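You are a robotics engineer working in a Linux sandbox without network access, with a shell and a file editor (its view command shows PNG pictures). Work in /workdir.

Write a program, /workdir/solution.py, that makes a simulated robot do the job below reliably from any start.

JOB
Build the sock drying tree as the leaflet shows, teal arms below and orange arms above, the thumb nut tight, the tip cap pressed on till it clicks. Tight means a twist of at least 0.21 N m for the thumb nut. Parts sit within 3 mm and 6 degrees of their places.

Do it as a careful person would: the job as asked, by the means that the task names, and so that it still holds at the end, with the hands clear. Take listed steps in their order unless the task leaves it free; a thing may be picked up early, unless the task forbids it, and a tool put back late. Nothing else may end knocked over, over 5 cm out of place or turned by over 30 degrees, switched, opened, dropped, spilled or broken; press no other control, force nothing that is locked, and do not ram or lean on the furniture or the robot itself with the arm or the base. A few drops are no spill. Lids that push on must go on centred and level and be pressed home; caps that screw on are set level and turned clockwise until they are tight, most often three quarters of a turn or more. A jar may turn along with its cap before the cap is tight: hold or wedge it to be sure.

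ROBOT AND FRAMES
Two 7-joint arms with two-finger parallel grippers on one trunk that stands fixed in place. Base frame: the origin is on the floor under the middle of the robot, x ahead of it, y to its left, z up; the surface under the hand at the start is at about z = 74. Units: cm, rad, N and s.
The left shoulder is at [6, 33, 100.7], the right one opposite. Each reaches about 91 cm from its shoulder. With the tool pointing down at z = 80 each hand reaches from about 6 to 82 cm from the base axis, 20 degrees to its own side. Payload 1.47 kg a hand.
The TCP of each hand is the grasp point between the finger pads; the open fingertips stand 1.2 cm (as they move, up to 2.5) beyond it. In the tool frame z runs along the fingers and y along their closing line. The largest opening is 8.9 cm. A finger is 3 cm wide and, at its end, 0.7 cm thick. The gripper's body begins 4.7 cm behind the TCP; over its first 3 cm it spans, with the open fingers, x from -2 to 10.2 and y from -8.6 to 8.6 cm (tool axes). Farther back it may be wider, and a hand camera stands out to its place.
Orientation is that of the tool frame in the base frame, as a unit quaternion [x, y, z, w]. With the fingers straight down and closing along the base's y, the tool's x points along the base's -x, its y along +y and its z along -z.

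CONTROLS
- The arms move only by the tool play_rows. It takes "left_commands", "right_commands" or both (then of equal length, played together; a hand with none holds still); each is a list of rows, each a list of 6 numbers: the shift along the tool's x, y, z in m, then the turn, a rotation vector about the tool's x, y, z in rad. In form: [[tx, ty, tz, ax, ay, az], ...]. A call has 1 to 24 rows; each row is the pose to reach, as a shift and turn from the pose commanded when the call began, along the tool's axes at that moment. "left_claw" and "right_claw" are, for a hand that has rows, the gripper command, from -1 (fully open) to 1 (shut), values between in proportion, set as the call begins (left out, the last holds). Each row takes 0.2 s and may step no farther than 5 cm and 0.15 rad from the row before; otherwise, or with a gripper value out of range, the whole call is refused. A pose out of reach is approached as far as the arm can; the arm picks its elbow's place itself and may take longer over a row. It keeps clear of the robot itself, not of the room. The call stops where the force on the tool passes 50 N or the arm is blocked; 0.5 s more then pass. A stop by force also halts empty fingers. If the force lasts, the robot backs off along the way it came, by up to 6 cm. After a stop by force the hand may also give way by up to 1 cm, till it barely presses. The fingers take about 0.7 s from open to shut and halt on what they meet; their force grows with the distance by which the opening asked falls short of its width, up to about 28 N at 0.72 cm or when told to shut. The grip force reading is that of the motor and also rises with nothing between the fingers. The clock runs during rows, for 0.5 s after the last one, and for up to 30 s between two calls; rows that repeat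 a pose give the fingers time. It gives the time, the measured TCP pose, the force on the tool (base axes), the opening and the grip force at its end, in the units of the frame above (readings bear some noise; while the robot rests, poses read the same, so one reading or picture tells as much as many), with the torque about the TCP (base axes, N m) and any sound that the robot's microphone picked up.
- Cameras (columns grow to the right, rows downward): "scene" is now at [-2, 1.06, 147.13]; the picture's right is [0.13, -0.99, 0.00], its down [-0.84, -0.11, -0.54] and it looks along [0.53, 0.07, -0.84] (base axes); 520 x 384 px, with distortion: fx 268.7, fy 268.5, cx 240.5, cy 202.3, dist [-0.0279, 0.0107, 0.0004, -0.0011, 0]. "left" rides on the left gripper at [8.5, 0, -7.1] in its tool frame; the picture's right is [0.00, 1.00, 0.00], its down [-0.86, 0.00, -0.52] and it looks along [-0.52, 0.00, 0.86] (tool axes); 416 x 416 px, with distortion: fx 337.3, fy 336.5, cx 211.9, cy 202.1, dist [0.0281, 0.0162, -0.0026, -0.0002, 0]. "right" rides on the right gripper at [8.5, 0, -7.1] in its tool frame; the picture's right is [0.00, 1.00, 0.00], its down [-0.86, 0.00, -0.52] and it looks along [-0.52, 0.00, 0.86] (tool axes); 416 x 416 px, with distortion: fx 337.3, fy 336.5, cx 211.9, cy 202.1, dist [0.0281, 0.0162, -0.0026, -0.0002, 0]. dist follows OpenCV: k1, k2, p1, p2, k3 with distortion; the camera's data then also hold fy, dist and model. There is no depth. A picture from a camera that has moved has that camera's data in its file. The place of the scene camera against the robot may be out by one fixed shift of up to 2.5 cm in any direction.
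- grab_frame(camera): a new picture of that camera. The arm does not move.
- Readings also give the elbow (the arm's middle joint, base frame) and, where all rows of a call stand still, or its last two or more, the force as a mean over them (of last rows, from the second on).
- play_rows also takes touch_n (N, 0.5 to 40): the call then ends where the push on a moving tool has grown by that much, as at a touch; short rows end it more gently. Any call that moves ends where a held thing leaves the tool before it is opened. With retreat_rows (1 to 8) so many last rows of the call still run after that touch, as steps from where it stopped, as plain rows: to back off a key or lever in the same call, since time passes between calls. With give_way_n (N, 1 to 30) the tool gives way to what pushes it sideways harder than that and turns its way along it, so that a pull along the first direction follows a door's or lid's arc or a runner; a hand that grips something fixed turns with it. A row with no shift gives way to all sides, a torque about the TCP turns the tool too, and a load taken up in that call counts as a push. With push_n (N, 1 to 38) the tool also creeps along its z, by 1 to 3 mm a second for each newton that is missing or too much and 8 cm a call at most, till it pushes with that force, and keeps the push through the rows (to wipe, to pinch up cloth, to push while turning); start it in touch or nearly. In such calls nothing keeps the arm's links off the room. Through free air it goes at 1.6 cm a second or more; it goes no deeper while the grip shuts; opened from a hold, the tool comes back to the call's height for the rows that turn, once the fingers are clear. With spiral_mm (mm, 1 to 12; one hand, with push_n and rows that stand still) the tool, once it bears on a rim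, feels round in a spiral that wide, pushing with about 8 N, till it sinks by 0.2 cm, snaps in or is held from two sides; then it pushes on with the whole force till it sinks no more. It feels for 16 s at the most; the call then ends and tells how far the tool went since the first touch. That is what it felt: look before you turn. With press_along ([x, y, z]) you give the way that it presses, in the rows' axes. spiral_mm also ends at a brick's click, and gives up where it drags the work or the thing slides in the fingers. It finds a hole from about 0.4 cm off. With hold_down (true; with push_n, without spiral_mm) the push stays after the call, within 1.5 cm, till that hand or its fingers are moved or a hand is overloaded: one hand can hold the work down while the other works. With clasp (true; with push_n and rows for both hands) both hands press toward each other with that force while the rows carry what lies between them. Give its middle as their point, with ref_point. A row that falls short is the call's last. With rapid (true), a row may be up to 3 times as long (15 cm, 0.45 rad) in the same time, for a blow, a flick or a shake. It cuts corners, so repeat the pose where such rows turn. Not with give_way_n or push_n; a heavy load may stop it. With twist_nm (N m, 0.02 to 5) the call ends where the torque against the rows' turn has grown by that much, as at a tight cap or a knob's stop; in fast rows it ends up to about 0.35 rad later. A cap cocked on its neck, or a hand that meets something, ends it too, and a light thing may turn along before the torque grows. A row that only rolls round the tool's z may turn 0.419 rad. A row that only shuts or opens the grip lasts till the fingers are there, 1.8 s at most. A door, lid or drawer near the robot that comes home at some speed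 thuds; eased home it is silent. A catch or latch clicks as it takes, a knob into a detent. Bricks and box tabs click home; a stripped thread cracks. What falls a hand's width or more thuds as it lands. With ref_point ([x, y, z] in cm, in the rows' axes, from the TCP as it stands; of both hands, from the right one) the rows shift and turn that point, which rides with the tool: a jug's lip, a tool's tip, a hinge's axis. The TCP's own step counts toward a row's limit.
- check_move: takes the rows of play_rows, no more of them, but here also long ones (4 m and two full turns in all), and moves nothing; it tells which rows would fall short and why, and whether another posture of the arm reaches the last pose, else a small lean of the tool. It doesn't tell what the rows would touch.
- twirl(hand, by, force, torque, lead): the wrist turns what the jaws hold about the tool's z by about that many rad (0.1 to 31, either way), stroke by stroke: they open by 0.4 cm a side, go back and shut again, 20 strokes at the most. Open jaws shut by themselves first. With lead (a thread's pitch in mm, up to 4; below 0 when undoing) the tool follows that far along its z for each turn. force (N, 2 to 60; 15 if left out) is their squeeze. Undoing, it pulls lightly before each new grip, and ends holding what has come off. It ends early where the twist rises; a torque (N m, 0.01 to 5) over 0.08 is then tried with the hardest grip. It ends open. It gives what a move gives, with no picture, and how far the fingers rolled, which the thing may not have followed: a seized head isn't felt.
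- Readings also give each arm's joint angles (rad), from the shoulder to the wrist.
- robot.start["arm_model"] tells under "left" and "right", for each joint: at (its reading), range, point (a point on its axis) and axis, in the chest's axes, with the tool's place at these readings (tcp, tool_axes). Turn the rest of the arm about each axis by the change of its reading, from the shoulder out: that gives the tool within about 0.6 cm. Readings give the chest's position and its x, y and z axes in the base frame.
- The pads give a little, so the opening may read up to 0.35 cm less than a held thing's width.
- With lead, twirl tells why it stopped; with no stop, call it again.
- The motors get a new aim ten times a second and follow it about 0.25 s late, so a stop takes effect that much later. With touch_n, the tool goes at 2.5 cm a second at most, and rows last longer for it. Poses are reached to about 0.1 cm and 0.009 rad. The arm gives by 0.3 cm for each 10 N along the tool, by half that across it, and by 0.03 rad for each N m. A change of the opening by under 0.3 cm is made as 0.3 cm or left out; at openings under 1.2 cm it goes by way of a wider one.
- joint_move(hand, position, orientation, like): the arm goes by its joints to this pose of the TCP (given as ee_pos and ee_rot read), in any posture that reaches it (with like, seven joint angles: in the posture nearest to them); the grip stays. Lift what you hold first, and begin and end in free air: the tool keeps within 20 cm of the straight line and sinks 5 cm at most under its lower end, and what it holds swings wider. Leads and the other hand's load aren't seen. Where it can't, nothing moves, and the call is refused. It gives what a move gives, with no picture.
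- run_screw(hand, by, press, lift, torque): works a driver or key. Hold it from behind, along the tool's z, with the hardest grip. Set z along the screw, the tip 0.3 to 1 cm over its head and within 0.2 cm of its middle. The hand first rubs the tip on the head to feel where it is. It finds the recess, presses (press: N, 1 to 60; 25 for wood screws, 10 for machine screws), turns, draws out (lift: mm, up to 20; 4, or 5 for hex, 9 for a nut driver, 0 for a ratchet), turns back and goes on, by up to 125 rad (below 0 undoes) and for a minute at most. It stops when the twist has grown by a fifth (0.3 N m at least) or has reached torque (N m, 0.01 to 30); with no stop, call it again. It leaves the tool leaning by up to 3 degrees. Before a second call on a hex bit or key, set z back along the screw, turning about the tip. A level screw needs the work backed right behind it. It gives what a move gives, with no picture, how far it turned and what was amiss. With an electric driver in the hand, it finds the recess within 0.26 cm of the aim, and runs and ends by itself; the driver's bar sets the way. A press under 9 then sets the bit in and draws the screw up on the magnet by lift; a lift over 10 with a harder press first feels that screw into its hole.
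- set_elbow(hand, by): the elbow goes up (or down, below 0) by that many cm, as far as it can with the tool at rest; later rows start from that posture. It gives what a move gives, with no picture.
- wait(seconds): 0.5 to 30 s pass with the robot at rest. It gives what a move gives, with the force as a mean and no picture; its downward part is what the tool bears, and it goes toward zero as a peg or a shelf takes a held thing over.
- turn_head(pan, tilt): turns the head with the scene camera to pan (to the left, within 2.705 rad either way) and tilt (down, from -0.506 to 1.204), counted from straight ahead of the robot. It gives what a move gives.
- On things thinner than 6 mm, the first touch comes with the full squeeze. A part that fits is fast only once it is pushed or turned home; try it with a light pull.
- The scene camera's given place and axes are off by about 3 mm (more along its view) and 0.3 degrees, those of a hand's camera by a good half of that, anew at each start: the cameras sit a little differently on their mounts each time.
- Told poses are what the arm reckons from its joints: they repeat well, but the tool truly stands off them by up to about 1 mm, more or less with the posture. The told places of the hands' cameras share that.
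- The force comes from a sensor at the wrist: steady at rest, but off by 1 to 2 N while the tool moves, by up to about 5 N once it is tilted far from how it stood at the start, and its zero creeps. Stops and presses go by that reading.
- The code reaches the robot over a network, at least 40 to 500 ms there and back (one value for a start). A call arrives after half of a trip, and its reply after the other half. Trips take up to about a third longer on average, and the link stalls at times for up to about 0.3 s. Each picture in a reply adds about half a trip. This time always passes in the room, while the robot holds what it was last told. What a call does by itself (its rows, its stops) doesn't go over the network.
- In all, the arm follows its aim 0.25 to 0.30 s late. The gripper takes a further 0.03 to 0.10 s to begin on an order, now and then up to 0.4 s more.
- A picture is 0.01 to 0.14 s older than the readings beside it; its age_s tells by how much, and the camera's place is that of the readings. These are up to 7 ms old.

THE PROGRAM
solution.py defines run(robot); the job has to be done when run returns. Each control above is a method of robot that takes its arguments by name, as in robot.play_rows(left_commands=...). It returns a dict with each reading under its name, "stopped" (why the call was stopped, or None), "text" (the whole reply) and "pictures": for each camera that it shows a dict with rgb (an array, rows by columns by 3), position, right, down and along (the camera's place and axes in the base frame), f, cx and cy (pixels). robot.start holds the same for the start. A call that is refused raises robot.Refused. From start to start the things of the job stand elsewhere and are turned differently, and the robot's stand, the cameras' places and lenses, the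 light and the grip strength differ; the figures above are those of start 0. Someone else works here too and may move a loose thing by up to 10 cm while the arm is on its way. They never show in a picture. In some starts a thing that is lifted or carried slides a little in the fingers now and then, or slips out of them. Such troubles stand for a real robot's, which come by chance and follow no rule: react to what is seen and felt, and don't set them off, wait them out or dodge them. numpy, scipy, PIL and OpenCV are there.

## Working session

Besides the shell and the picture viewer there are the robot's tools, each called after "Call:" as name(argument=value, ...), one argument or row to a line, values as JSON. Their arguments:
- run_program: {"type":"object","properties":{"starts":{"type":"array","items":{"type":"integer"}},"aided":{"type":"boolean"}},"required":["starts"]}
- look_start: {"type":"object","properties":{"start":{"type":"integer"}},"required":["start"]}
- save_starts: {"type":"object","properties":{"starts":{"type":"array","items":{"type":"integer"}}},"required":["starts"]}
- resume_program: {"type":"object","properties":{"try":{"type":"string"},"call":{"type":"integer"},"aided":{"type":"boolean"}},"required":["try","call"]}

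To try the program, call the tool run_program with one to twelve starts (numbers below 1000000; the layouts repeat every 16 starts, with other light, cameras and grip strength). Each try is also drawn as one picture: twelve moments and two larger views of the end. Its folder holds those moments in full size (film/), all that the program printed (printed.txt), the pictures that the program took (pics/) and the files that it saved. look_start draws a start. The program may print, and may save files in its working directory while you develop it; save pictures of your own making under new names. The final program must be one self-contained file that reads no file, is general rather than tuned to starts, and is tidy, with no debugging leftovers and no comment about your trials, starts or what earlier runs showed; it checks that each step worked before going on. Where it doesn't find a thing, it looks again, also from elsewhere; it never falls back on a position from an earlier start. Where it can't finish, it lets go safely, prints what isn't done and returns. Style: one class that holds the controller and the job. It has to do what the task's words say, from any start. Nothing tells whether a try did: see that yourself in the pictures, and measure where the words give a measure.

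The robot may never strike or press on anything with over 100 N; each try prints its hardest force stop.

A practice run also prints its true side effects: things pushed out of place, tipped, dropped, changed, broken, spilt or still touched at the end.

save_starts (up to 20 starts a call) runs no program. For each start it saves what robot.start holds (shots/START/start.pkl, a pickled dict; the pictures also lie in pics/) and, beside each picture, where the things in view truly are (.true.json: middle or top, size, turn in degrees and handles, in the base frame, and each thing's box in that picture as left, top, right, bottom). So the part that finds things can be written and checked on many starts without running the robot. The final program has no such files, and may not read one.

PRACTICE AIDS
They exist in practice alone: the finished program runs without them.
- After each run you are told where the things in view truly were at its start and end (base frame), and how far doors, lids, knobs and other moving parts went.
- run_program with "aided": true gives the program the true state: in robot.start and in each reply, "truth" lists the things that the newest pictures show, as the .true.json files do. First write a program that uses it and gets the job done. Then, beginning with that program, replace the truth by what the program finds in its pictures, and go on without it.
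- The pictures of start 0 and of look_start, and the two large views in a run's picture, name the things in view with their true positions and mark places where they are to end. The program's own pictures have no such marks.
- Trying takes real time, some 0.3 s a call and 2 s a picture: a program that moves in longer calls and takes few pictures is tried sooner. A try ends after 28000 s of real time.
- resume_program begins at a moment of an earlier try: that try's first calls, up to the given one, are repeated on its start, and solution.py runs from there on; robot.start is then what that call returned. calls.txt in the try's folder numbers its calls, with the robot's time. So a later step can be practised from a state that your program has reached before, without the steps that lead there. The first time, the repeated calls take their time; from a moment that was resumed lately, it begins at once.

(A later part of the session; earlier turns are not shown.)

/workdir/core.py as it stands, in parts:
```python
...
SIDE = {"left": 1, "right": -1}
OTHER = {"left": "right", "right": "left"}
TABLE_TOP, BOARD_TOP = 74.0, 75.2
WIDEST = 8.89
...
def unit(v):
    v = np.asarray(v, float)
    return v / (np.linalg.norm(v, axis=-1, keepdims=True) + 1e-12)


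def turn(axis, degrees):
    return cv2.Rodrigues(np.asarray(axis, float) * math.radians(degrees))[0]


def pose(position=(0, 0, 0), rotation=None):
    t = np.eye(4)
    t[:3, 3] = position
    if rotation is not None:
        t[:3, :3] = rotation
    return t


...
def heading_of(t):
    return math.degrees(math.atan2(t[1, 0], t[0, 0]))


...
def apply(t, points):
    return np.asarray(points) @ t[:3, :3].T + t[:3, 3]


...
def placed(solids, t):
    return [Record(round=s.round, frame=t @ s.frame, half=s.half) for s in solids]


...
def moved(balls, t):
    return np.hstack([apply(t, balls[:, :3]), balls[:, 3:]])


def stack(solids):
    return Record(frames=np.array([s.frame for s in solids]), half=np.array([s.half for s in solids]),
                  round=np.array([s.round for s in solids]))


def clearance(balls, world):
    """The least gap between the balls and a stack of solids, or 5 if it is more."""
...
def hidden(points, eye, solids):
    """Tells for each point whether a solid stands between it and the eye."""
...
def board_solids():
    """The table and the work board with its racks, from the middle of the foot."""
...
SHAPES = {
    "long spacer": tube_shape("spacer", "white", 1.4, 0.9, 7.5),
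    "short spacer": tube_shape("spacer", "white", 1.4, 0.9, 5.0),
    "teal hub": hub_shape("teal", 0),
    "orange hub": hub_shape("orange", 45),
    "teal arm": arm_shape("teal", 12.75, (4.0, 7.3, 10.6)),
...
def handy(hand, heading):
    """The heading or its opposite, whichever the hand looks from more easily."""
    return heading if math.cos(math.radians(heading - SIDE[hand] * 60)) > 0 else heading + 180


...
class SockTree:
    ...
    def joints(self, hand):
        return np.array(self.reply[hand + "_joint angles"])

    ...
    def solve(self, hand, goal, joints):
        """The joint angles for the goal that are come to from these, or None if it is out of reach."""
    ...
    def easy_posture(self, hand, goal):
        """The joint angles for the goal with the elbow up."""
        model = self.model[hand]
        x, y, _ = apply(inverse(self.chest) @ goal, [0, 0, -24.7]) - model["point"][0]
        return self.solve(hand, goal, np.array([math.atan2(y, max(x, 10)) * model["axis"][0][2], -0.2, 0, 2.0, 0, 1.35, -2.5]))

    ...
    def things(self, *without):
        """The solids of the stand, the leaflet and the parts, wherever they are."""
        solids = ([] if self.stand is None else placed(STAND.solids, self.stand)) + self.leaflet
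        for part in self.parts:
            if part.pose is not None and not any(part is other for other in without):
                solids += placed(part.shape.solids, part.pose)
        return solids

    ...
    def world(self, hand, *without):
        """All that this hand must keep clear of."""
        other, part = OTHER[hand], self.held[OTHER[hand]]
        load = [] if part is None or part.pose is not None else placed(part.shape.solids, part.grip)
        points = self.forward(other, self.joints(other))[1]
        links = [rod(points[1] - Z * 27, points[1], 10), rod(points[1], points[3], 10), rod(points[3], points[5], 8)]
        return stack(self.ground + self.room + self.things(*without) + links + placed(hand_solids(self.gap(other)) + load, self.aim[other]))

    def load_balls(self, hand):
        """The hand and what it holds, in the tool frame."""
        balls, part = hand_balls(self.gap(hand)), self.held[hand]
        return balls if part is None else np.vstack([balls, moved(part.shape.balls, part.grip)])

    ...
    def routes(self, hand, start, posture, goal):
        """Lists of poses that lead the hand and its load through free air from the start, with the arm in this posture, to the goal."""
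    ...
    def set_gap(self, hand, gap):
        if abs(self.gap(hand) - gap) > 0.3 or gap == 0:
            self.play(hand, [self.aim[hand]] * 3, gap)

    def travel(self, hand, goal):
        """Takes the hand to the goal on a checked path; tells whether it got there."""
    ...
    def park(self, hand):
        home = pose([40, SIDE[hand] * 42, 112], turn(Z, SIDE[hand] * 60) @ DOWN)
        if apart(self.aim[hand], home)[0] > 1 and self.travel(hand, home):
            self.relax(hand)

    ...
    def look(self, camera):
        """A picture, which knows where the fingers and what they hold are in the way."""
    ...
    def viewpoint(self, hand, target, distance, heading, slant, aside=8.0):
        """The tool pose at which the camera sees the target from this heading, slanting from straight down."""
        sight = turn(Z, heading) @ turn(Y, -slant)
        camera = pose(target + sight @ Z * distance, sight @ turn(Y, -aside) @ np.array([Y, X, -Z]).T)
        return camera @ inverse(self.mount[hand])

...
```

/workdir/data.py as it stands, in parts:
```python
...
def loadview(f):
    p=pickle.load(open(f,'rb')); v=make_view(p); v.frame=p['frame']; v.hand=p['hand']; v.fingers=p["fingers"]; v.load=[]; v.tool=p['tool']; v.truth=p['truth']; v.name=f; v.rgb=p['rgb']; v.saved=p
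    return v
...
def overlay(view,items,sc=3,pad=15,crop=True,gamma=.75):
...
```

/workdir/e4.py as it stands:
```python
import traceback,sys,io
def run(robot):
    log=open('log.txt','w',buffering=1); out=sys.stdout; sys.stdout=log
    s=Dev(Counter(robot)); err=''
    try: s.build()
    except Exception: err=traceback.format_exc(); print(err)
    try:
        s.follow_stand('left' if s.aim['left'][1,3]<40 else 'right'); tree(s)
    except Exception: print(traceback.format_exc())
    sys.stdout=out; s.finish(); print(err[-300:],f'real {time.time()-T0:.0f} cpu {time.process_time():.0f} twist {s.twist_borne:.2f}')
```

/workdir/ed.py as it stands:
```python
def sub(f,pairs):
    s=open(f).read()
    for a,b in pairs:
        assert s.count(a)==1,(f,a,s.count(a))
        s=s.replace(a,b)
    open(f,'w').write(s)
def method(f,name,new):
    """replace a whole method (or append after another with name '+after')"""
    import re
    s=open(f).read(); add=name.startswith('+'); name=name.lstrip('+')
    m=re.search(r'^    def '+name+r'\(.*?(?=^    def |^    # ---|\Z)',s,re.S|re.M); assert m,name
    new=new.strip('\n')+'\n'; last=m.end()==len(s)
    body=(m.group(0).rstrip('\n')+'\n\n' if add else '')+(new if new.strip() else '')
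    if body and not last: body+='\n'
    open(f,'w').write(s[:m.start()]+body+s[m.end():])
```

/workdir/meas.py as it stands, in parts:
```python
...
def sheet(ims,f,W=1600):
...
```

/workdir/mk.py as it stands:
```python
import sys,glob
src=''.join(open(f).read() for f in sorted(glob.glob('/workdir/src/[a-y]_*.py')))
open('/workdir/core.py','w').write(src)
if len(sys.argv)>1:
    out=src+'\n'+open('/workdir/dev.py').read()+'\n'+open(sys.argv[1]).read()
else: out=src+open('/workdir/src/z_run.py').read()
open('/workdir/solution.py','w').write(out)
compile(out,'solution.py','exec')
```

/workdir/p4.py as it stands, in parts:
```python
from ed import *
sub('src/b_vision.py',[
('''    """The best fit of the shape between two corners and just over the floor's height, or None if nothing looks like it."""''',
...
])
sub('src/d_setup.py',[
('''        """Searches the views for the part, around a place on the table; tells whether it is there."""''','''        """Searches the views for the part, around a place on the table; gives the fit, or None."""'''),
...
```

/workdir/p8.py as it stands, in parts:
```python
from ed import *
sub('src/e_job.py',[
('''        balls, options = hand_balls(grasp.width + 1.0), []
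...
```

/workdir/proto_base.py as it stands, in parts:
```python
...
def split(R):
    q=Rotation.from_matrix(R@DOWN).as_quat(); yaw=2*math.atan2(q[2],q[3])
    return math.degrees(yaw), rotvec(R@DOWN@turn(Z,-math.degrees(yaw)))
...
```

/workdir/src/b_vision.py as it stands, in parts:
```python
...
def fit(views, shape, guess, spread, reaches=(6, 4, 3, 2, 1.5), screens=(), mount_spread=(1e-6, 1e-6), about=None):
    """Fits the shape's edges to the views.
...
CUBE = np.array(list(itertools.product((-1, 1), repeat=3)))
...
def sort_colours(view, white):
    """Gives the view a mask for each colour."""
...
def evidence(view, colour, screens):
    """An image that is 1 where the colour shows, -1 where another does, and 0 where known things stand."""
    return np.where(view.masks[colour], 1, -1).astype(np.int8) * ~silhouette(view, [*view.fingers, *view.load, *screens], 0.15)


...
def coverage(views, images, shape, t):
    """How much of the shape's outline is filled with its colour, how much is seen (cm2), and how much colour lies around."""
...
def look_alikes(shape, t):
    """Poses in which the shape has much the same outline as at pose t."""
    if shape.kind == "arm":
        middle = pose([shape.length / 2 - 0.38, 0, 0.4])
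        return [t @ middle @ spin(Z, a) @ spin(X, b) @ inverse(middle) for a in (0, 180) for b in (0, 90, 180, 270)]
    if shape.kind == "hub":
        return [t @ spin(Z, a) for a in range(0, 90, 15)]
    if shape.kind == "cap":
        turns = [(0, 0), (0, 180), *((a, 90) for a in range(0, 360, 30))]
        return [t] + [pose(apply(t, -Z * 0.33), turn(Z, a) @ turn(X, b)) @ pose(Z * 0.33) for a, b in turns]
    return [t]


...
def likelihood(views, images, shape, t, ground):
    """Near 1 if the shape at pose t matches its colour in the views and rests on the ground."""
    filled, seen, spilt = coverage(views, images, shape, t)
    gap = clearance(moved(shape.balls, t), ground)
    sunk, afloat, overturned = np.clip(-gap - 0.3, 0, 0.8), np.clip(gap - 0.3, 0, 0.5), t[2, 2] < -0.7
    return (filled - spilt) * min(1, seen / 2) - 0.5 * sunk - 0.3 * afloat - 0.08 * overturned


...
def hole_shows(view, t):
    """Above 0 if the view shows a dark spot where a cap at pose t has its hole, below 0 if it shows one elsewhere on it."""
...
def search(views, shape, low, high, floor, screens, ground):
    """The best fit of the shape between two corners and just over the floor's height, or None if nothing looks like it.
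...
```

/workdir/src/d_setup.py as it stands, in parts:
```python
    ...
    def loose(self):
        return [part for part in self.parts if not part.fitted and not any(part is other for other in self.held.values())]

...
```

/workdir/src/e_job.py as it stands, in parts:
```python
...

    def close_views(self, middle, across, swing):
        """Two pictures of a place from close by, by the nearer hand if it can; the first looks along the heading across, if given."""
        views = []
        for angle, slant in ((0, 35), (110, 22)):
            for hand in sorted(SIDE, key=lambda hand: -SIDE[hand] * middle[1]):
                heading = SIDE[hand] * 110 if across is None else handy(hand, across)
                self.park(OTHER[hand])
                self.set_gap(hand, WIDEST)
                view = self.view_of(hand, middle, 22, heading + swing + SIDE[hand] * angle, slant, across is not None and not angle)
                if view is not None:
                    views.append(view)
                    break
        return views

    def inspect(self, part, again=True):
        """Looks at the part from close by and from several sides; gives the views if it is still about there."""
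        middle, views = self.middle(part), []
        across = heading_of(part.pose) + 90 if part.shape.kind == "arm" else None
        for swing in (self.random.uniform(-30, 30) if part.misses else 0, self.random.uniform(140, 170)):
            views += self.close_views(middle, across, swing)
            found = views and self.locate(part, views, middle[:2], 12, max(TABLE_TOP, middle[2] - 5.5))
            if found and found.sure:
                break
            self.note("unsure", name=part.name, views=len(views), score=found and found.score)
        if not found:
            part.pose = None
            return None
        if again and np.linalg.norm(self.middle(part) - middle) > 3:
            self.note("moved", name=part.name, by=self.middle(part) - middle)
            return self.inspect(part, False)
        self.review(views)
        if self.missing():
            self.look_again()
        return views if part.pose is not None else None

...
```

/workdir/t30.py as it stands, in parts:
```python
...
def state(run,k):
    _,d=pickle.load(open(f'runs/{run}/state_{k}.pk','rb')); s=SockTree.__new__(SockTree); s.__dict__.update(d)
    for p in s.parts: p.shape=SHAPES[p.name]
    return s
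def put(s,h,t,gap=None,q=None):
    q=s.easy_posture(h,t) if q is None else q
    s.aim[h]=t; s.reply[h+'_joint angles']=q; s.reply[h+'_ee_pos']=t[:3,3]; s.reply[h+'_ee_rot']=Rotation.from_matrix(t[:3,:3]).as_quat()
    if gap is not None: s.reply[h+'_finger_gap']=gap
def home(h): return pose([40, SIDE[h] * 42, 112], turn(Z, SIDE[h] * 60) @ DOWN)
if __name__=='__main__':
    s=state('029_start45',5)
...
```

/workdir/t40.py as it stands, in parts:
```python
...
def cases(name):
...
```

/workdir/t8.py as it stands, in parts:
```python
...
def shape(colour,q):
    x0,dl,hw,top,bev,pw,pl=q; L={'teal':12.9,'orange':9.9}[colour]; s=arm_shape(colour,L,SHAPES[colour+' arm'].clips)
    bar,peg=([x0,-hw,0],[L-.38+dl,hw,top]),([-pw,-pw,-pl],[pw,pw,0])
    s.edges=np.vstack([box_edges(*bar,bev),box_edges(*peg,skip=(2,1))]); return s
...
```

```bash
cd /workdir; cat > t41.py <<'E'
from t40 import *
ims=[]
for a,t,vs,sh,scr,g in cases('cap'):
    if not any(k in a for k in sys.argv[1:]): continue
    c=np.array(t['centre']); print(a,t['centre'],t['yaw'],t['tilt'])
    images=[evidence(v,'yellow',scr) for v in vs]
    R=[]
    for y in range(0,360,10):
        r=fit(vs,sh,pose(c,turn(Z,y)@turn(X,90)),[0.3,0.3,0.3,6,6,10],(4,3,2,1.5),scr); R.append((r.match,y,r))
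    m,y,r=max(R,key=lambda x:x[0])
    print('  best',y,round(m,2),r.pose[:3,3]-c,'lik',round(likelihood(vs,images,sh,r.pose,g),2),np.array(coverage(vs,images,sh,r.pose)),'gap',clearance(moved(sh.balls,r.pose),g),[round(hole_shows(v,r.pose),2) for v in vs],[round(x[0],2) for x in R])
    for v,im in zip(vs,images):
        ims.append(overlay(v,[(sh,r.pose)],sc=4,pad=10)); v.rgb=np.dstack([(im+1)*100]*3).astype(np.uint8); ims.append(overlay(v,[(sh,r.pose)],sc=4,pad=10))
sheet(ims,W=1900)
E
python3 t41.py 38/231 38/264 54/149 38/266
```

```text
runs/031_start38/231_left.pkl [21.5, 22.2, 75.0] -107.0 90
  best 260 0.85 [-0.06  0.04  0.07] lik 0.8 [ 0.8  10.09  0.  ] gap 0.21620727082617042 [np.float64(0.13), np.float64(0.19)] [np.float64(0.48), np.float64(0.45), np.float64(0.45), np.float64(0.43), np.float64(0.49), np.float64(0.58), np.float64(0.72), np.float64(0.71), np.float64(0.66), np.float64(0.44), np.float64(0.37), np.float64(0.4), np.float64(0.41), np.float64(0.52), np.float64(0.53), np.float64(0.47), np.float64(0.53), np.float64(0.54), np.float64(0.39), np.float64(0.49), np.float64(0.45), np.float64(0.49), np.float64(0.45), np.float64(0.6), np.float64(0.84), np.float64(0.84), np.float64(0.85), np.float64(0.85), np.float64(0.48), np.float64(0.56), np.float64(0.48), np.float64(0.43), np.float64(0.47), np.float64(0.46), np.float64(0.54), np.float64(0.55)]
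runs/031_start38/264_left.pkl [21.5, 22.2, 75.0] -107.0 90
  best 250 0.85 [-0.08  0.06  0.02] lik 0.78 [ 0.78 10.23  0.  ] gap 0.16942343670373394 [np.float64(0.18), np.float64(0.19)] [np.float64(0.42), np.float64(0.41), np.float64(0.41), np.float64(0.37), np.float64(0.51), np.float64(0.77), np.float64(0.72), np.float64(0.72), np.float64(0.72), np.float64(0.64), np.float64(0.6), np.float64(0.48), np.float64(0.45), np.float64(0.51), np.float64(0.48), np.float64(0.48), np.float64(0.53), np.float64(0.55), np.float64(0.5), np.float64(0.38), np.float64(0.45), np.float64(0.45), np.float64(0.36), np.float64(0.45), np.float64(0.84), np.float64(0.85), np.float64(0.84), np.float64(0.84), np.float64(0.51), np.float64(0.47), np.float64(0.43), np.float64(0.46), np.float64(0.56), np.float64(0.54), np.float64(0.53), np.float64(0.48)]
runs/031_start38/266_left.pkl [21.5, 22.2, 75.0] -107.0 90
  best 250 0.81 [-0.1   0.07 -0.05] lik 0.86 [ 0.86 10.43  0.  ] gap 0.09489119318407835 [np.float64(0.2), np.float64(0.17)] [np.float64(0.43), np.float64(0.39), np.float64(0.33), np.float64(0.33), np.float64(0.39), np.float64(0.8), np.float64(0.8), np.float64(0.79), np.float64(0.78), np.float64(0.76), np.float64(0.59), np.float64(0.32), np.float64(0.44), np.float64(0.46), np.float64(0.44), np.float64(0.54), np.float64(0.57), np.float64(0.58), np.float64(0.53), np.float64(0.49), np.float64(0.5), np.float64(0.53), np.float64(0.49), np.float64(0.5), np.float64(0.81), np.float64(0.81), np.float64(0.81), np.float64(0.81), np.float64(0.46), np.float64(0.47), np.float64(0.38), np.float64(0.49), np.float64(0.54), np.float64(0.57), np.float64(0.61), np.float64(0.52)]
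runs/032_start54/149_left.pkl [31.8, 20.7, 76.2] 120.0 90
  best 110 0.87 [0.03 0.02 0.1 ] lik 0.82 [0.83 7.21 0.01] gap -0.015971863588472912 [np.float64(0.05), np.float64(-0.06)] [np.float64(0.51), np.float64(0.55), np.float64(0.64), np.float64(0.61), np.float64(0.63), np.float64(0.54), np.float64(0.54), np.float64(0.58), np.float64(0.69), np.float64(0.75), np.float64(0.71), np.float64(0.87), np.float64(0.84), np.float64(0.87), np.float64(0.79), np.float64(0.54), np.float64(0.52), np.float64(0.54), np.float64(0.51), np.float64(0.49), np.float64(0.49), np.float64(0.61), np.float64(0.61), np.float64(0.51), np.float64(0.52), np.float64(0.48), np.float64(0.55), np.float64(0.49), np.float64(0.45), np.float64(0.49), np.float64(0.6), np.float64(0.53), np.float64(0.39), np.float64(0.41), np.float64(0.47), np.float64(0.53)]
```

View /workdir/v/a.png

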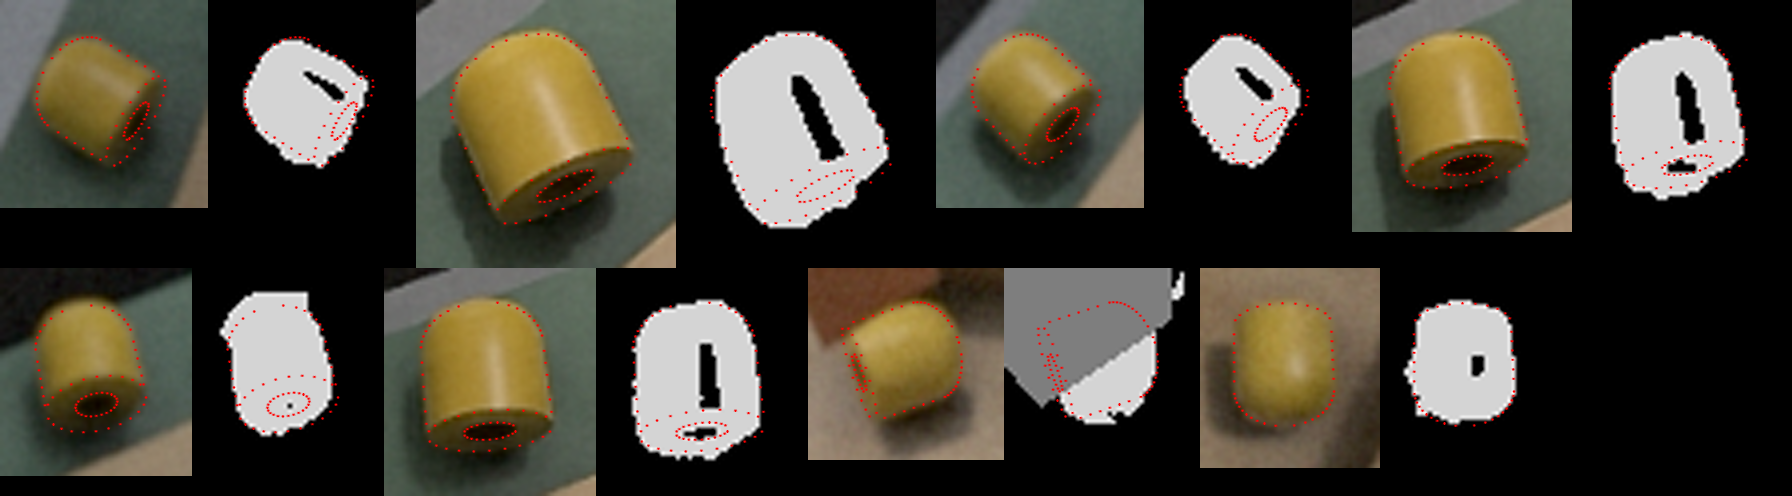

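```bash
cd /workdir; cat > /tmp/p1.py <<'E'
from ed import *
sub('src/b_vision.py',[
('''        return [t] + [pose(apply(t, -Z * 0.33), turn(Z, a) @ turn(X, b)) @ pose(Z * 0.33) for a, b in turns]
''','''        return [t] + [pose(apply(t, -Z * low), turn(Z, a) @ turn(X, b)) @ pose(Z * low) for a, b in turns for low in (0, 0.17, 0.34)]
'''),
])
E
PYTHONPATH=. python3 /tmp/p1.py; python3 mk.py e4.py
time python3 t40.py cap 2.6 2>&1 | tail -30
```

```text
032_start49/133_right.pkl [39.8, -8.7, 76.2] 0 [-0.26  0.23 -0.43] 3 1.11 0.79 [0.08 0.08 0.2 ]
032_start49/136_right.pkl [39.8, -8.7, 76.2] 0 [-0.3   0.14 -0.45] 5 1.1 0.79 [0.1  0.06 0.19]
032_start54/149_left.pkl [31.8, 20.7, 76.2] 90 [-0.12 -0.06  0.46] 7 1.27 0.73 [0.03 0.03 0.06]
032_start58/123_left.pkl [28.4, 10.5, 76.2] 0 [ 0.06 -0.01  0.32] 4 1.32 0.81 [0.08 0.03 0.21]
032_start61/051_right.pkl [44.7, -22.6, 76.2] 0 [0.01 0.01 0.25] 1 1.31 0.87 [0.02 0.02 0.05]
66 [-0.04  0.02  0.08 -0.77  1.3   0.86  0.08] [ 0.07  0.06  0.13 10.32  0.1   0.09  0.05]
real	2m50.223s
user	2m39.990s
sys	0m0.674s
```

```bash
cd /workdir; cat > /tmp/p1.py <<'E'
from ed import *
method('src/d_setup.py','view_of','''
    def view_of(self, hand, target, distance, heading, slant, strict=False, flaw=lambda eye: 0):
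        """A picture of the target from about this heading or its opposite or, unless strict, from any other; or None.

        The camera's places with the least flaw are tried first.
        """
        swings = [0, 25, -25, 180, 155, -155, 50, -50, 130, -130] + ([] if strict else [90, -90])
        tools = [self.viewpoint(hand, target, distance * nearer, heading + swing, slant) for swing in swings for nearer in (1, 0.85, 1.25)]
        for tool in sorted(tools, key=lambda tool: flaw((tool @ self.mount[hand])[:3, 3])):
            if self.travel(hand, tool):
                return self.look(hand)
        return None
''')
method('src/e_job.py','close_views','''
    def add_close_views(self, views, shape, t, swing):
        """Adds two clear pictures from new sides of the shape at pose t, by the nearer hand if it can. The first looks across an arm."""
        body, tall = placed(shape.solids, t)[0], self.things(*self.loose())
        middle, corners = body.frame[:3, 3], apply(body.frame, CUBE * body.half)

        def flaw(eye):
            alike = any(unit(eye - middle) @ unit(view.frame[:3, 3] - middle) > 0.93 for view in views)
            return alike + round(3 * hidden(corners, eye, tall[1:]).mean())

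        for angle, slant in ((0, 35), (110, 22)):
            for hand in sorted(SIDE, key=lambda hand: -SIDE[hand] * middle[1]):
                heading = handy(hand, heading_of(t) + 90) if shape.kind == "arm" else SIDE[hand] * 110
                self.park(OTHER[hand])
                self.set_gap(hand, WIDEST)
                view = self.view_of(hand, middle, 22, heading + swing + SIDE[hand] * angle, slant, shape.kind == "arm" and not angle, flaw)
                if view is not None:
                    views.append(view)
                    break
''')
sub('src/e_job.py',[
('''        middle, views = self.middle(part), []
        across = heading_of(part.pose) + 90 if part.shape.kind == "arm" else None
''','''        expected, middle, views = part.pose, self.middle(part), []
'''),
('views += self.close_views(middle, across, swing)','self.add_close_views(views, part.shape, expected, swing)'),
('body, tall = placed(shape.solids, t)[0], self.things(*self.loose())','body, tall = placed(shape.solids, t)[0], [solid for solid in self.things(*self.loose()) if solid.frame[2, 3] > t[2, 3] + 3]'),
('tall[1:]','tall'),
])
E
PYTHONPATH=. python3 /tmp/p1.py; python3 mk.py e4.py; grep -n "" runs/032_start54/log.txt | grep -n -B6 -A14 "slow travel False.*\[ *40. *-42" | cut -d: -f2- | cut -c1-330 | head -70
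```

```text
 2136/210 stand match=0.50 count=2 shift=[0.02 0.01 0]
 2136/210 confirm step=[-0 0.02 -0.17 -0.26 -0.73 -0] match=0.22 count=49 filled=0.00
 2139/210 stand match=0.82 count=22 shift=[-0.01 -0.05 0]
 2139/210 confirm step=[0.01 0.04 -0.17 -0.19 -0.71 0] match=0.25 count=84 filled=0.00
 2143/210 stand match=0.89 count=61 shift=[0.06 -0.04 0]
 2143/211 confirm step=[-0.04 -0.08 0.72 -0.55 -0.09 0] match=0.21 count=120 filled=0.00
235:   slow travel False 14 [ 40. -42. 112.]
   slow travel False 16 [ 49.74  -1.11 101.44]
   slow travel False 5 [ 51.89  -5.16 109.48]
   slow travel False 4 [29.57  6.79 97.09]
   slow travel False 3 [29.05  8.64 97.09]
   slow travel False 14 [ 47.52 -30.3  103.03]
   slow travel False 15 [ 46.31 -30.26  97.61]
   slow travel False 14 [ 49.54 -30.36 112.05]
   slow travel False 14 [ 47.45 -29.88 103.03]
   slow travel False 14 [ 46.34 -30.36  97.61]
   slow travel False 14 [ 49.31 -29.08 112.05]
 2340/345 come near at=[47.4 -30.7 103.03]
   slow travel True 5 [ 47.4  -30.7  103.03]
 2368/348 no plan name=tip cap at=[31.83 20.72 76.3] axis=[0.85 0.53 -0.01]
 2370/350 pick name=tip cap hand=right at=[31.83 20.72 76.3] grasp=[0 2.2 -1] tilt=90 cost=10.04
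```

```bash
cd /workdir; sed -n 205,275p runs/032_start54/log.txt | cut -c1-200; ls runs/032_start54/ | tr '\n' ' ' | tail -c 700; head -c 600 runs/032_start54/calls.txt
```

```text
 1910/200 arm match=0.91 filled=0.57 step=[0.07 -0 0.07 -1.33 0.33 -0.1]
 1910/200 arm match=0.92 filled=0.74 step=[0.03 -0.05 0.17 -1.8 0.46 0.06]
 1910/200 foot heading=0.32
 1910/200 sides errors=[0.06 0.06 0.1 0.08]
 1944/200 turned why=ght hand): the torque grew by the amount asked; the commanded pose is 
 1964/200 twists twists=[0 0.27] zero=-0.02
 1978/200 stand match=0.90 count=334 shift=[-0.02 0.01 0.03]
 1978/201 arm match=0.94 filled=0.86 step=[0.09 0.06 0.06 3.05 0.4 0.85]
 1978/201 arm match=0.86 filled=0.87 step=[0.04 0.03 0.11 -0.98 0.63 0.97]
 1978/201 arm match=0.77 filled=0.78 step=[0.03 0.11 0.26 2.69 1.16 0.62]
 1979/202 arm match=0.80 filled=0.86 step=[0.01 0.04 0.21 -2.02 0.18 0.88]
 1979/202 arm match=0.89 filled=0.83 step=[0.06 0.01 0.05 1.13 1.25 -0.06]
 1979/202 arm match=0.93 filled=0.83 step=[0.08 0.09 -0.13 1.86 -1.77 -0.5]
 1980/202 arm match=0.89 filled=0.57 step=[0.07 0.02 0.04 -1.32 -0.11 -0.19]
 1980/203 arm match=0.94 filled=0.74 step=[0.05 -0.06 0.17 -2.54 0.58 0.06]
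 1980/203 foot heading=0.34
 1980/203 final sides errors=[0.11 0.11 0.14 0.12] lower=[-0.01 0.02 0.01 -0.04]
 2007/209 pick name=tip cap hand=right at=[21.39 22.36 74.87] grasp=[1.42 -0 1.54] tilt=60 cost=6.37
 2034/209 grip views=1 match=0.43 count=44 change=[-0.13 -0.07 -0.18 0 1.52 -0]
 2034/209 stand match=0.92 count=26 shift=[0.07 -0.03 0.02]
 2042/209 touch caught=1.20 depth=1.55 first=0.44
 2120/210 spiral got=[-0.69 0.58 -1.59] why=ght hand): it sank and bears again, or is held from two sides; the com
 2125/210 sink got=[-0.67 0.56 -1.56] force=[0.3 0.7 0.6]
   heard: thud 770
 2136/210 stand match=0.50 count=2 shift=[0.02 0.01 0]
 2136/210 confirm step=[-0 0.02 -0.17 -0.26 -0.73 -0] match=0.22 count=49 filled=0.00
 2139/210 stand match=0.82 count=22 shift=[-0.01 -0.05 0]
 2139/210 confirm step=[0.01 0.04 -0.17 -0.19 -0.71 0] match=0.25 count=84 filled=0.00
 2143/210 stand match=0.89 count=61 shift=[0.06 -0.04 0]
 2143/211 confirm step=[-0.04 -0.08 0.72 -0.55 -0.09 0] match=0.21 count=120 filled=0.00
   slow travel False 14 [ 40. -42. 112.]
   slow travel False 16 [ 49.74  -1.11 101.44]
   slow travel False 5 [ 51.89  -5.16 109.48]
   slow travel False 4 [29.57  6.79 97.09]
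   slow travel False 3 [29.05  8.64 97.09]
   slow travel False 14 [ 47.52 -30.3  103.03]
   slow travel False 15 [ 46.31 -30.26  97.61]
   slow travel False 14 [ 49.54 -30.36 112.05]
   slow travel False 14 [ 47.45 -29.88 103.03]
   slow travel False 14 [ 46.34 -30.36  97.61]
   slow travel False 14 [ 49.31 -29.08 112.05]
 2340/345 come near at=[47.4 -30.7 103.03]
   slow travel True 5 [ 47.4  -30.7  103.03]
 2368/348 no plan name=tip cap at=[31.83 20.72 76.3] axis=[0.85 0.53 -0.01]
 2370/350 pick name=tip cap hand=right at=[31.83 20.72 76.3] grasp=[0 2.2 -1] tilt=90 cost=10.04
 2393/351 grip views=1 match=0.72 count=18 change=[-0.03 -0.03 0.02 0.33 -1.11 0]
 2410/351 put down name=tip cap at=[31.72 18.3 76.12]
 2426/356 pick name=tip cap hand=right at=[31.69 17.92 76.19] grasp=[0 1.9 0.6] tilt=90 cost=7.14
 2469/357 grip views=1 match=0.41 count=51 change=[0.03 -0.11 0.07 4.08 0.01 0]
 2469/357 stand match=0.94 count=17 shift=[0.03 0.17 -0.01]
 2475/357 touch caught=1.20 depth=1.55 first=0.18
 2481/357 grip views=1 match=0.45 count=47 change=[0.04 -0.16 0.11 4.46 -0.01 -0]
 2481/357 stand match=0.94 count=17 shift=[0.04 0.18 -0.01]
 2487/357 touch caught=1.20 depth=1.55 first=0.12
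 2493/358 grip views=1 match=0.47 count=47 change=[0.04 -0.15 0.09 3.78 0 -0]
 2493/358 stand match=0.78 count=18 shift=[0.01 0.17 -0.01]
 2501/358 touch caught=1.20 depth=1.55 first=0.26
 2507/358 grip views=1 match=0.45 count=47 change=[0.03 -0.17 0.11 3.81 0.02 0]
 2507/358 stand match=1.00 count=15 shift=[-0.01 0.16 -0.01]
 2513/358 touch caught=1.20 depth=1.55 first=0.15
 2535/360 grip views=1 match=0.47 count=49 change=[0.04 -0.12 0.06 3.46 0.02 0]
 2549/360 put down name=tip cap at=[31.78 18.31 76.12]
 2565/363 pick name=tip cap hand=right at=[32.47 18.42 76.31] grasp=[0.49 1.83 0.6] tilt=90 cost=8.33
 2595/364 grip views=1 match=0.81 count=16 change=[-0.04 -0.06 -0.03 -0.41 0.11 0]
 2595/364 stand match=0.78 count=32 shift=[0.08 -0.02 0.01]
 2602/364 touch caught=1.20 depth=1.55 first=1.41
 2606/364 sink got=[0.1 0.01 -1.56] force=[2.4 -0.7 -0.1]
 2612/364 stand match=0.73 count=26 shift=[0.05 -0.01 0]
 2612/364 confirm step=[0.01 -0.03 0.06 -0.22 -0.77 -0] match=0.92 count=39 filled=0.82
    tip cap [39.85  3.24 99.83] yaw 90.3 tilt 0.8 | truth ([39.8, 3.2, 99.8], 123.0, 0)
== 16 t=1918.2 calls=941
t.pkl 136_right.pkl 137_left.pkl 138_left.pkl 139_left.pkl 140_left.pkl 141_left.pkl 142_left.pkl 143_right.pkl 144_right.pkl 145_right.pkl 146_right.pkl 147_right.pkl 148_right.pkl 149_left.pkl 150_left.pkl 151_right.pkl 152_right.pkl 153_left.pkl 154_left.pkl 155_right.pkl 156_right.pkl 157_right.pkl 158_right.pkl 159_right.pkl 160_right.pkl 161_left.pkl 162_left.pkl 163_right.pkl 164_right.pkl 165_right.pkl 166_right.pkl 167_right.pkl 168_right.pkl calls.txt film film.png log.txt pics printed.txt solution.py state_1.pk state_10.pk state_11.pk state_12.pk state_13.pk state_14.pk state_15.pk state_16.pk state_2.pk state_3.pk state_4.pk state_5.pk state_6.pk state_7.pk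 state_8.pk state_9.pk 1 0.9 s play_rows
2 1.8 s play_rows
3 2.0 s check_move
4 4.8 s play_rows
5 7.1 s joint_move
6 7.3 s check_move
7 10.7 s play_rows
8 12.3 s joint_move
9 13.5 s turn_head
10 13.7 s grab_frame
11 14.0 s check_move
12 17.5 s play_rows
13 17.7 s grab_frame
14 18.0 s check_move
15 20.4 s play_rows
16 20.6 s grab_frame
17 20.9 s check_move
18 23.7 s play_rows
19 23.9 s grab_frame
20 24.2 s check_move
21 26.5 s play_rows
22 26.7 s grab_frame
23 27.0 s check_move
24 29.6 s play_rows
25 29.8 s grab_frame
26 38.6 s joint_move
27 38.8 s check_move
28 42.3 s play_rows
29 42.5 s grab_frame
30 43.4 s check_m
```

```bash
cd /workdir; cat t29.py; cat > t42.py <<'E'
from data import *
import sys
ims=[]
for f in sorted(glob.glob(sys.argv[1])):
    v=loadview(f); h=v.saved.get('held')
    if h and h[0]==sys.argv[2]:
        sh=SHAPES[h[0]]; t=v.tool@h[1]; T=[x for x in v.truth if h[0] in x['name']]
        print(f[5:],t[:3,3],np.degrees(np.arccos(t[2,2])).round(),T and (T[0]['centre'],T[0]['tilt'],T[0]['yaw']),'in tool',T and (np.array(T[0]['centre'])-t[:3,3])@v.tool[:3,:3],'tool tilt',np.degrees(np.arccos(-v.tool[2,2])).round())
        ims.append(overlay(v,[(sh,t)],sc=2,pad=30))
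sheet(ims,W=1900)
E
python3 t42.py 'runs/03[12]_*/*t.pkl' 'tip cap'
```

```text
from data import *
import sys
ims=[]
for f in sys.argv[1:]:
    f=glob.glob('runs/'+f+'_*.pkl')[0]; v=loadview(f); p=v.saved
    items=[]
    if p['held']: items.append((SHAPES[p['held'][0]],p['tool']@p['held'][1]))
    ims.append(overlay(v,items,sc=1.25,crop=False))
sheet(ims,W=2100)
031_start38/274_right.pkl [27.58 28.34 80.49] 90.0 ([27.6, 28.4, 80.4], 91, 1.0) in tool [0.06 0.02 0.09] tool tilt 0.0
031_start38/278_right.pkl [ 36.75   7.5  103.55] 0.0 ([36.6, 7.8, 103.4], 5, -173.0) in tool [0.07 0.06 0.36] tool tilt 75.0
031_start45/172_right.pkl [ 39.98  -6.49 103.65] 0.0 ([39.9, -6.5, 103.5], 2, -130.0) in tool [-0.02 -0.05  0.16] tool tilt 15.0
031_start47/154_right.pkl [ 39.83  -1.88 103.39] 0.0 ([39.8, -1.8, 103.4], 0, -159.0) in tool [ 0.03 -0.08 -0.02] tool tilt 15.0
032_start49/037_right.pkl [39.74 -8.75 80.58] 0.0 ([39.7, -8.8, 80.5], 1, 136.0) in tool [-0.06 -0.01  0.08] tool tilt 0.0
032_start49/144_right.pkl [ 39.72   8.33 103.56] 0.0 ([39.8, 8.3, 103.5], 2, 68.0) in tool [0.   0.08 0.06] tool tilt 15.0
032_start54/133_right.pkl [ 39.79   3.22 103.52] 0.0 ([39.7, 3.4, 103.3], 38, -10.0) in tool [ 0.29  0.01 -0.06] tool tilt 60.0
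032_start54/152_right.pkl [31.81 18.24 80.89] 90.0 ([31.8, 18.2, 80.9], 90, 179.0) in tool [-0.04 -0.01 -0.01] tool tilt 0.0
032_start54/156_right.pkl [ 39.83   3.23 103.49] 0.0 ([39.8, 3.1, 102.9], 172, -34.0) in tool [ 0.59 -0.01 -0.14] tool tilt 90.0
032_start54/157_right.pkl [ 39.82   3.21 103.47] 0.0 ([39.8, 3.0, 102.8], 176, -35.0) in tool [ 0.65 -0.03 -0.26] tool tilt 94.0
032_start54/158_right.pkl [ 39.89   3.22 103.44] 0.0 ([39.9, 3.0, 102.8], 177, -35.0) in tool [ 0.62 -0.07 -0.26] tool tilt 95.0
032_start54/159_right.pkl [ 39.77   3.22 103.52] 0.0 ([39.8, 3.0, 102.9], 176, -35.0) in tool [ 0.61 -0.08 -0.24] tool tilt 94.0
032_start54/160_right.pkl [31.77 18.31 80.84] 90.0 ([32.2, 18.7, 81.0], 86, 137.0) in tool [ 0.57  0.02 -0.2 ] tool tilt 4.0
032_start54/164_right.pkl [ 39.85   3.28 103.45] 0.0 ([39.8, 3.2, 103.4], 1, 124.0) in tool [-0.05  0.09 -0.03] tool tilt 90.0
032_start55/040_left.pkl [32.82 -2.7  80.63] 0.0 ([32.8, -2.8, 80.6], 1, -95.0) in tool [0.07 0.07 0.03] tool tilt 0.0
032_start55/157_right.pkl [ 44.47   8.68 103.47] 0.0 ([44.4, 8.6, 103.4], 0, -67.0) in tool [-0.12  0.01  0.04] tool tilt 15.0
032_start56/158_right.pkl [ 39.9    3.14 103.37] 0.0 ([39.9, 3.1, 103.4], 1, -153.0) in tool [-0.04  0.03 -0.02] tool tilt 15.0
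032_start58/128_right.pkl [ 39.67   3.14 103.62] 0.0 ([39.7, 3.1, 103.6], 0, 132.0) in tool [-0.    0.05  0.02] tool tilt 15.0
032_start59/050_left.pkl [37.67 19.29 80.58] 0.0 ([37.8, 19.3, 80.6], 0, 80.0) in tool [ 0.11 -0.08 -0.02] tool tilt 0.0
032_start59/155_left.pkl [ 49.64   8.17 103.45] 0.0 ([49.7, 8.2, 103.5], 0, -10.0) in tool [ 0.02 -0.06 -0.05] tool tilt 15.0
032_start60/038_right.pkl [36.92 -6.78 80.51] 0.0 ([36.9, -6.7, 80.5], 0, 116.0) in tool [ 0.06 -0.05 -0.01] tool tilt 15.0
032_start60/149_right.pkl [ 44.92   8.23 103.42] 0.0 ([44.8, 8.2, 103.4], 1, -169.0) in tool [-0.11 -0.06  0.02] tool tilt 0.0
032_start61/054_right.pkl [ 43.75 -23.89  80.87] 0.0 ([43.8, -23.9, 80.6], 1, -178.0) in tool [0.03 0.03 0.27] tool tilt 0.0
032_start61/146_right.pkl [ 39.94  -6.84 103.69] 0.0 ([39.9, -6.9, 103.6], 1, -58.0) in tool [-0.04  0.03  0.11] tool tilt 15.0
```

View /workdir/v/a.png

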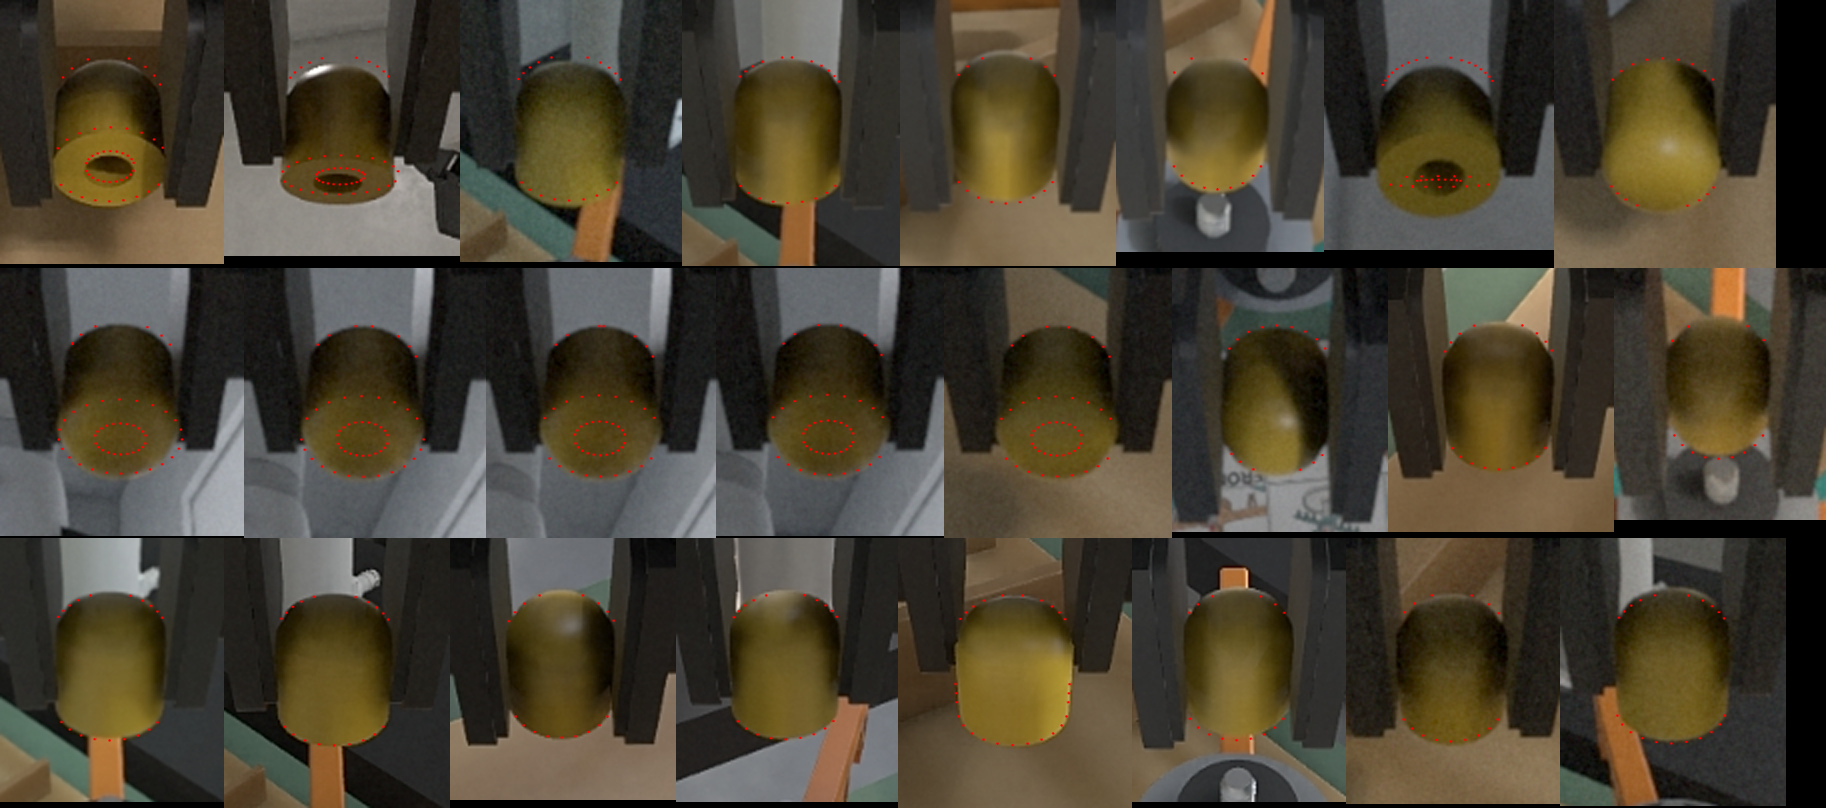

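```bash
cd /workdir; cat > t43.py <<'E'
from data import *
import sys
vs=[loadview(glob.glob('runs/'+f+'_*.pkl')[0]) for f in sys.argv[2:]]
for v in vs: sort_colours(v,v.saved['white'])
t=[x for x in vs[0].truth if sys.argv[1] in x['name']][0]; c=np.array(t['centre']); print(c,t['yaw'],t['tilt']); sh=SHAPES[sys.argv[1]]
g=stack(placed(board_solids(),vs[0].saved['stand']))
r=search(vs[:2],sh,c[:2]-9,c[:2]+9,TABLE_TOP,[],g); print(r.pose,r.score,r.match,r.sure,[hole_shows(v,r.pose) for v in vs])
sheet([overlay(v,[(sh,r.pose)],sc=4,pad=20) for v in vs])
E
python3 t43.py 'tip cap' 032_start54/153 032_start54/154 032_start54/155; for f in runs/029_*/log.txt runs/03*/log.txt; do awk '/pick name=/{n=$3" "$4} /grip views/{print n,$4}' $f; done | sed 's/name=//; s/match=//' | python3 -c "
import sys,collections,numpy as np
d=collections.defaultdict(list)
for l in sys.stdin:
    *n,m=l.split(); d[' '.join(n)].append(float(m))
for k,v in d.items(): print(k,len(v),sorted(v)[:16],np.median(v))"
```

```text
[31.7 18.3 76.2] -179.0 90
[[-1.    0.   -0.01 31.7 ]
 [-0.01 -0.05  1.   18.29]
 [-0.    1.    0.05 76.29]
 [ 0.    0.    0.    1.  ]] 1.3539423385991691 0.9067796610169492 True [np.float64(0.21333333333333335), np.float64(0.0), np.float64(0.0)]
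long spacer 12 [0.82, 0.84, 0.88, 0.88, 0.91, 0.93, 0.93, 0.93, 0.94, 0.95, 0.98, 0.98] 0.93
teal hub 12 [0.89, 0.9, 0.92, 0.94, 0.95, 0.96, 0.97, 0.97, 0.97, 0.98, 0.98, 0.99] 0.965
thumb nut 25 [0.67, 0.81, 0.82, 0.82, 0.85, 0.85, 0.86, 0.87, 0.89, 0.9, 0.9, 0.91, 0.91, 0.92, 0.92, 0.93] 0.91
teal arm 68 [0.75, 0.76, 0.76, 0.77, 0.8, 0.8, 0.82, 0.82, 0.83, 0.84, 0.84, 0.85, 0.85, 0.85, 0.85, 0.86] 0.92
lock disc 24 [0.71, 0.86, 0.87, 0.88, 0.88, 0.89, 0.9, 0.9, 0.91, 0.91, 0.91, 0.91, 0.91, 0.91, 0.92, 0.93] 0.91
short spacer 18 [0.86, 0.87, 0.9, 0.93, 0.93, 0.93, 0.94, 0.95, 0.95, 0.95, 0.95, 0.95, 0.96, 0.97, 0.98, 0.98] 0.95
orange hub 12 [0.92, 0.93, 0.95, 0.95, 0.95, 0.97, 0.97, 0.97, 0.98, 0.98, 0.99, 0.99] 0.97
orange arm 54 [0.61, 0.66, 0.69, 0.74, 0.74, 0.75, 0.75, 0.75, 0.77, 0.77, 0.78, 0.78, 0.79, 0.8, 0.81, 0.81] 0.87
tip cap 24 [0.41, 0.43, 0.45, 0.45, 0.47, 0.47, 0.71, 0.72, 0.8, 0.8, 0.81, 0.84, 0.84, 0.84, 0.87, 0.88] 0.84
```

View /workdir/v/a.png

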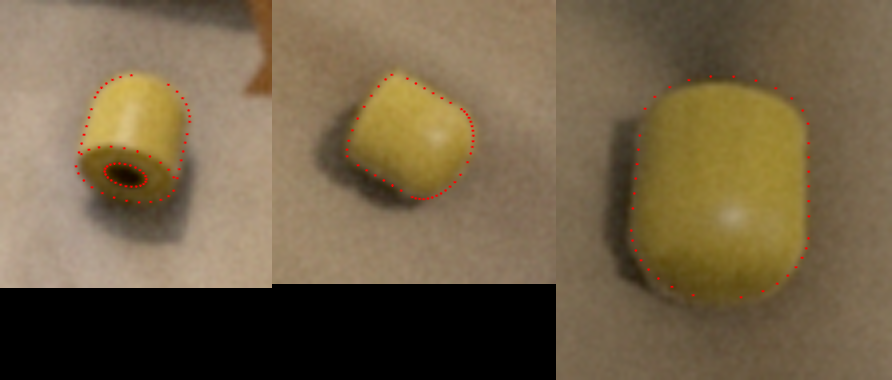

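```bash
cd /workdir; cat > t44.py <<'E'
from t30 import *
class Sim(SockTree):
    def route(s,h,g): return next(s.routes(h,s.aim[h],s.joints(h),g),None)
    def play(s,h,poses,gap=None,**o):
        for t in poses:
            q=s.solve(h,t,s.joints(h))
            if q is None: print('short'); return False
            put(s,h,t,gap,q)
        return True
    def note(s,tag,**k): print('  ',tag,k)
class Rb:
    Refused=KeyError
    def joint_move(_,hand,position,like,orientation):
        put(s,hand,pose(position,Rotation.from_quat(orientation).as_matrix()),None,np.array(like)); print('  joint_move',np.array(like)); return s.reply
def sim(run,k):
    global s
    s=state(run,k); s.__class__=Sim; s.robot=Rb(); s.reply['stopped']=None; return s
if __name__=='__main__':
  s=sim('032_start54',15); print(np.array(s.model['right']['range']).T)
  for h in SIDE: put(s,h,home(h),WIDEST)
  for n in range(132,137):
    v=loadview(f'runs/032_start54/{n}_right.pkl'); s.reply['right_finger_gap']=WIDEST if n>133 else 3
    print(n,v.tool[:3,3],v.tool[:3,2],s.travel('right',v.tool),s.joints('right'),s.easy_posture('right',v.tool))
  t=time.time(); print(s.travel('right',home('right')),time.time()-t,s.joints('right'))
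  print(clearance(moved(s.load_balls('right'),s.aim['right']),s.world('right')))
  for n in range(137,149):
    v=loadview(glob.glob(f'runs/032_start54/{n}_*.pkl')[0]); print(n,v.hand,v.tool[:3,3],v.tool[:3,2])
E
python3 t44.py
```

```text
[[-3.05 -2.02 -3.05 -0.05 -3.05 -1.66 -3.05]
 [ 3.05  2.06  3.05  3.16  3.05  3.11  3.05]]
132 [21.7  22.15 81.9 ] [-0.14  0.05 -0.99] True [ 0.51  0.73  0.88  1.77 -0.5   0.92  1.7 ] [1.23 0.52 0.02 1.79 0.18 0.85 1.26]
133 [ 39.08   4.45 105.07] [ 0.44 -0.75 -0.5 ] True [ 0.61  0.73  1.01  1.3  -1.23  2.31 -0.74] [ 1.22  0.51  0.01  1.35 -0.81  1.98 -0.92]
134 [ 36.64   8.12 103.82] [ 0.4  -0.75 -0.52] True [ 0.79  0.85  0.96  1.08 -1.26  2.39 -0.71] [ 1.28  0.66 -0.01  1.13 -0.75  2.06 -0.91]
135 [ 39.83   6.02 109.8 ] [-0.   -0.37 -0.93] True [ 0.4   0.73  1.19  0.94 -0.82  2.18 -0.35] [ 0.97  0.48  0.    1.   -0.23  1.97 -0.66]
136 [ 34.98   5.05 112.09] [ 0.36 -0.13 -0.93] True [-0.32  0.58  1.89  1.67 -0.92  1.78 -1.28] [ 1.07 -0.06  0.03  1.73 -0.39  1.44 -1.64]
  joint_move [ 1.07 -0.06  0.03  1.73 -0.39  1.44 -1.64]
True 9.374581336975098 [ 0.64 -0.55 -0.63  1.99 -0.32  1.61 -2.02]
5.0
137 left [ 52.63   1.41 101.48] [-0.1   0.07 -0.99]
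138 left [ 42.77  13.88 110.56] [-0.02 -0.02 -1.  ]
139 left [ 49.52  18.05 102.97] [ 0.24 -0.05 -0.97]
140 left [ 47.56  39.1  102.91] [ 0.24 -0.05 -0.97]
141 left [ 37.95  37.7  102.98] [ 0.13 -0.21 -0.97]
142 left [ 35.03  31.58 102.98] [-0.17 -0.18 -0.97]
143 right [ 50.79   9.94 100.83] [-0.13 -0.14 -0.98]
144 right [ 25.18   5.51 101.71] [ 0.07 -0.07 -1.  ]
145 right [ 49.52  -9.23 103.13] [ 0.18 -0.   -0.98]
146 right [ 47.34 -30.65 103.02] [ 0.16 -0.08 -0.98]
147 right [ 37.23 -27.55 103.03] [ 0.13  0.12 -0.98]
148 right [ 32.08 -21.4  103.03] [-0.09  0.16 -0.98]
```

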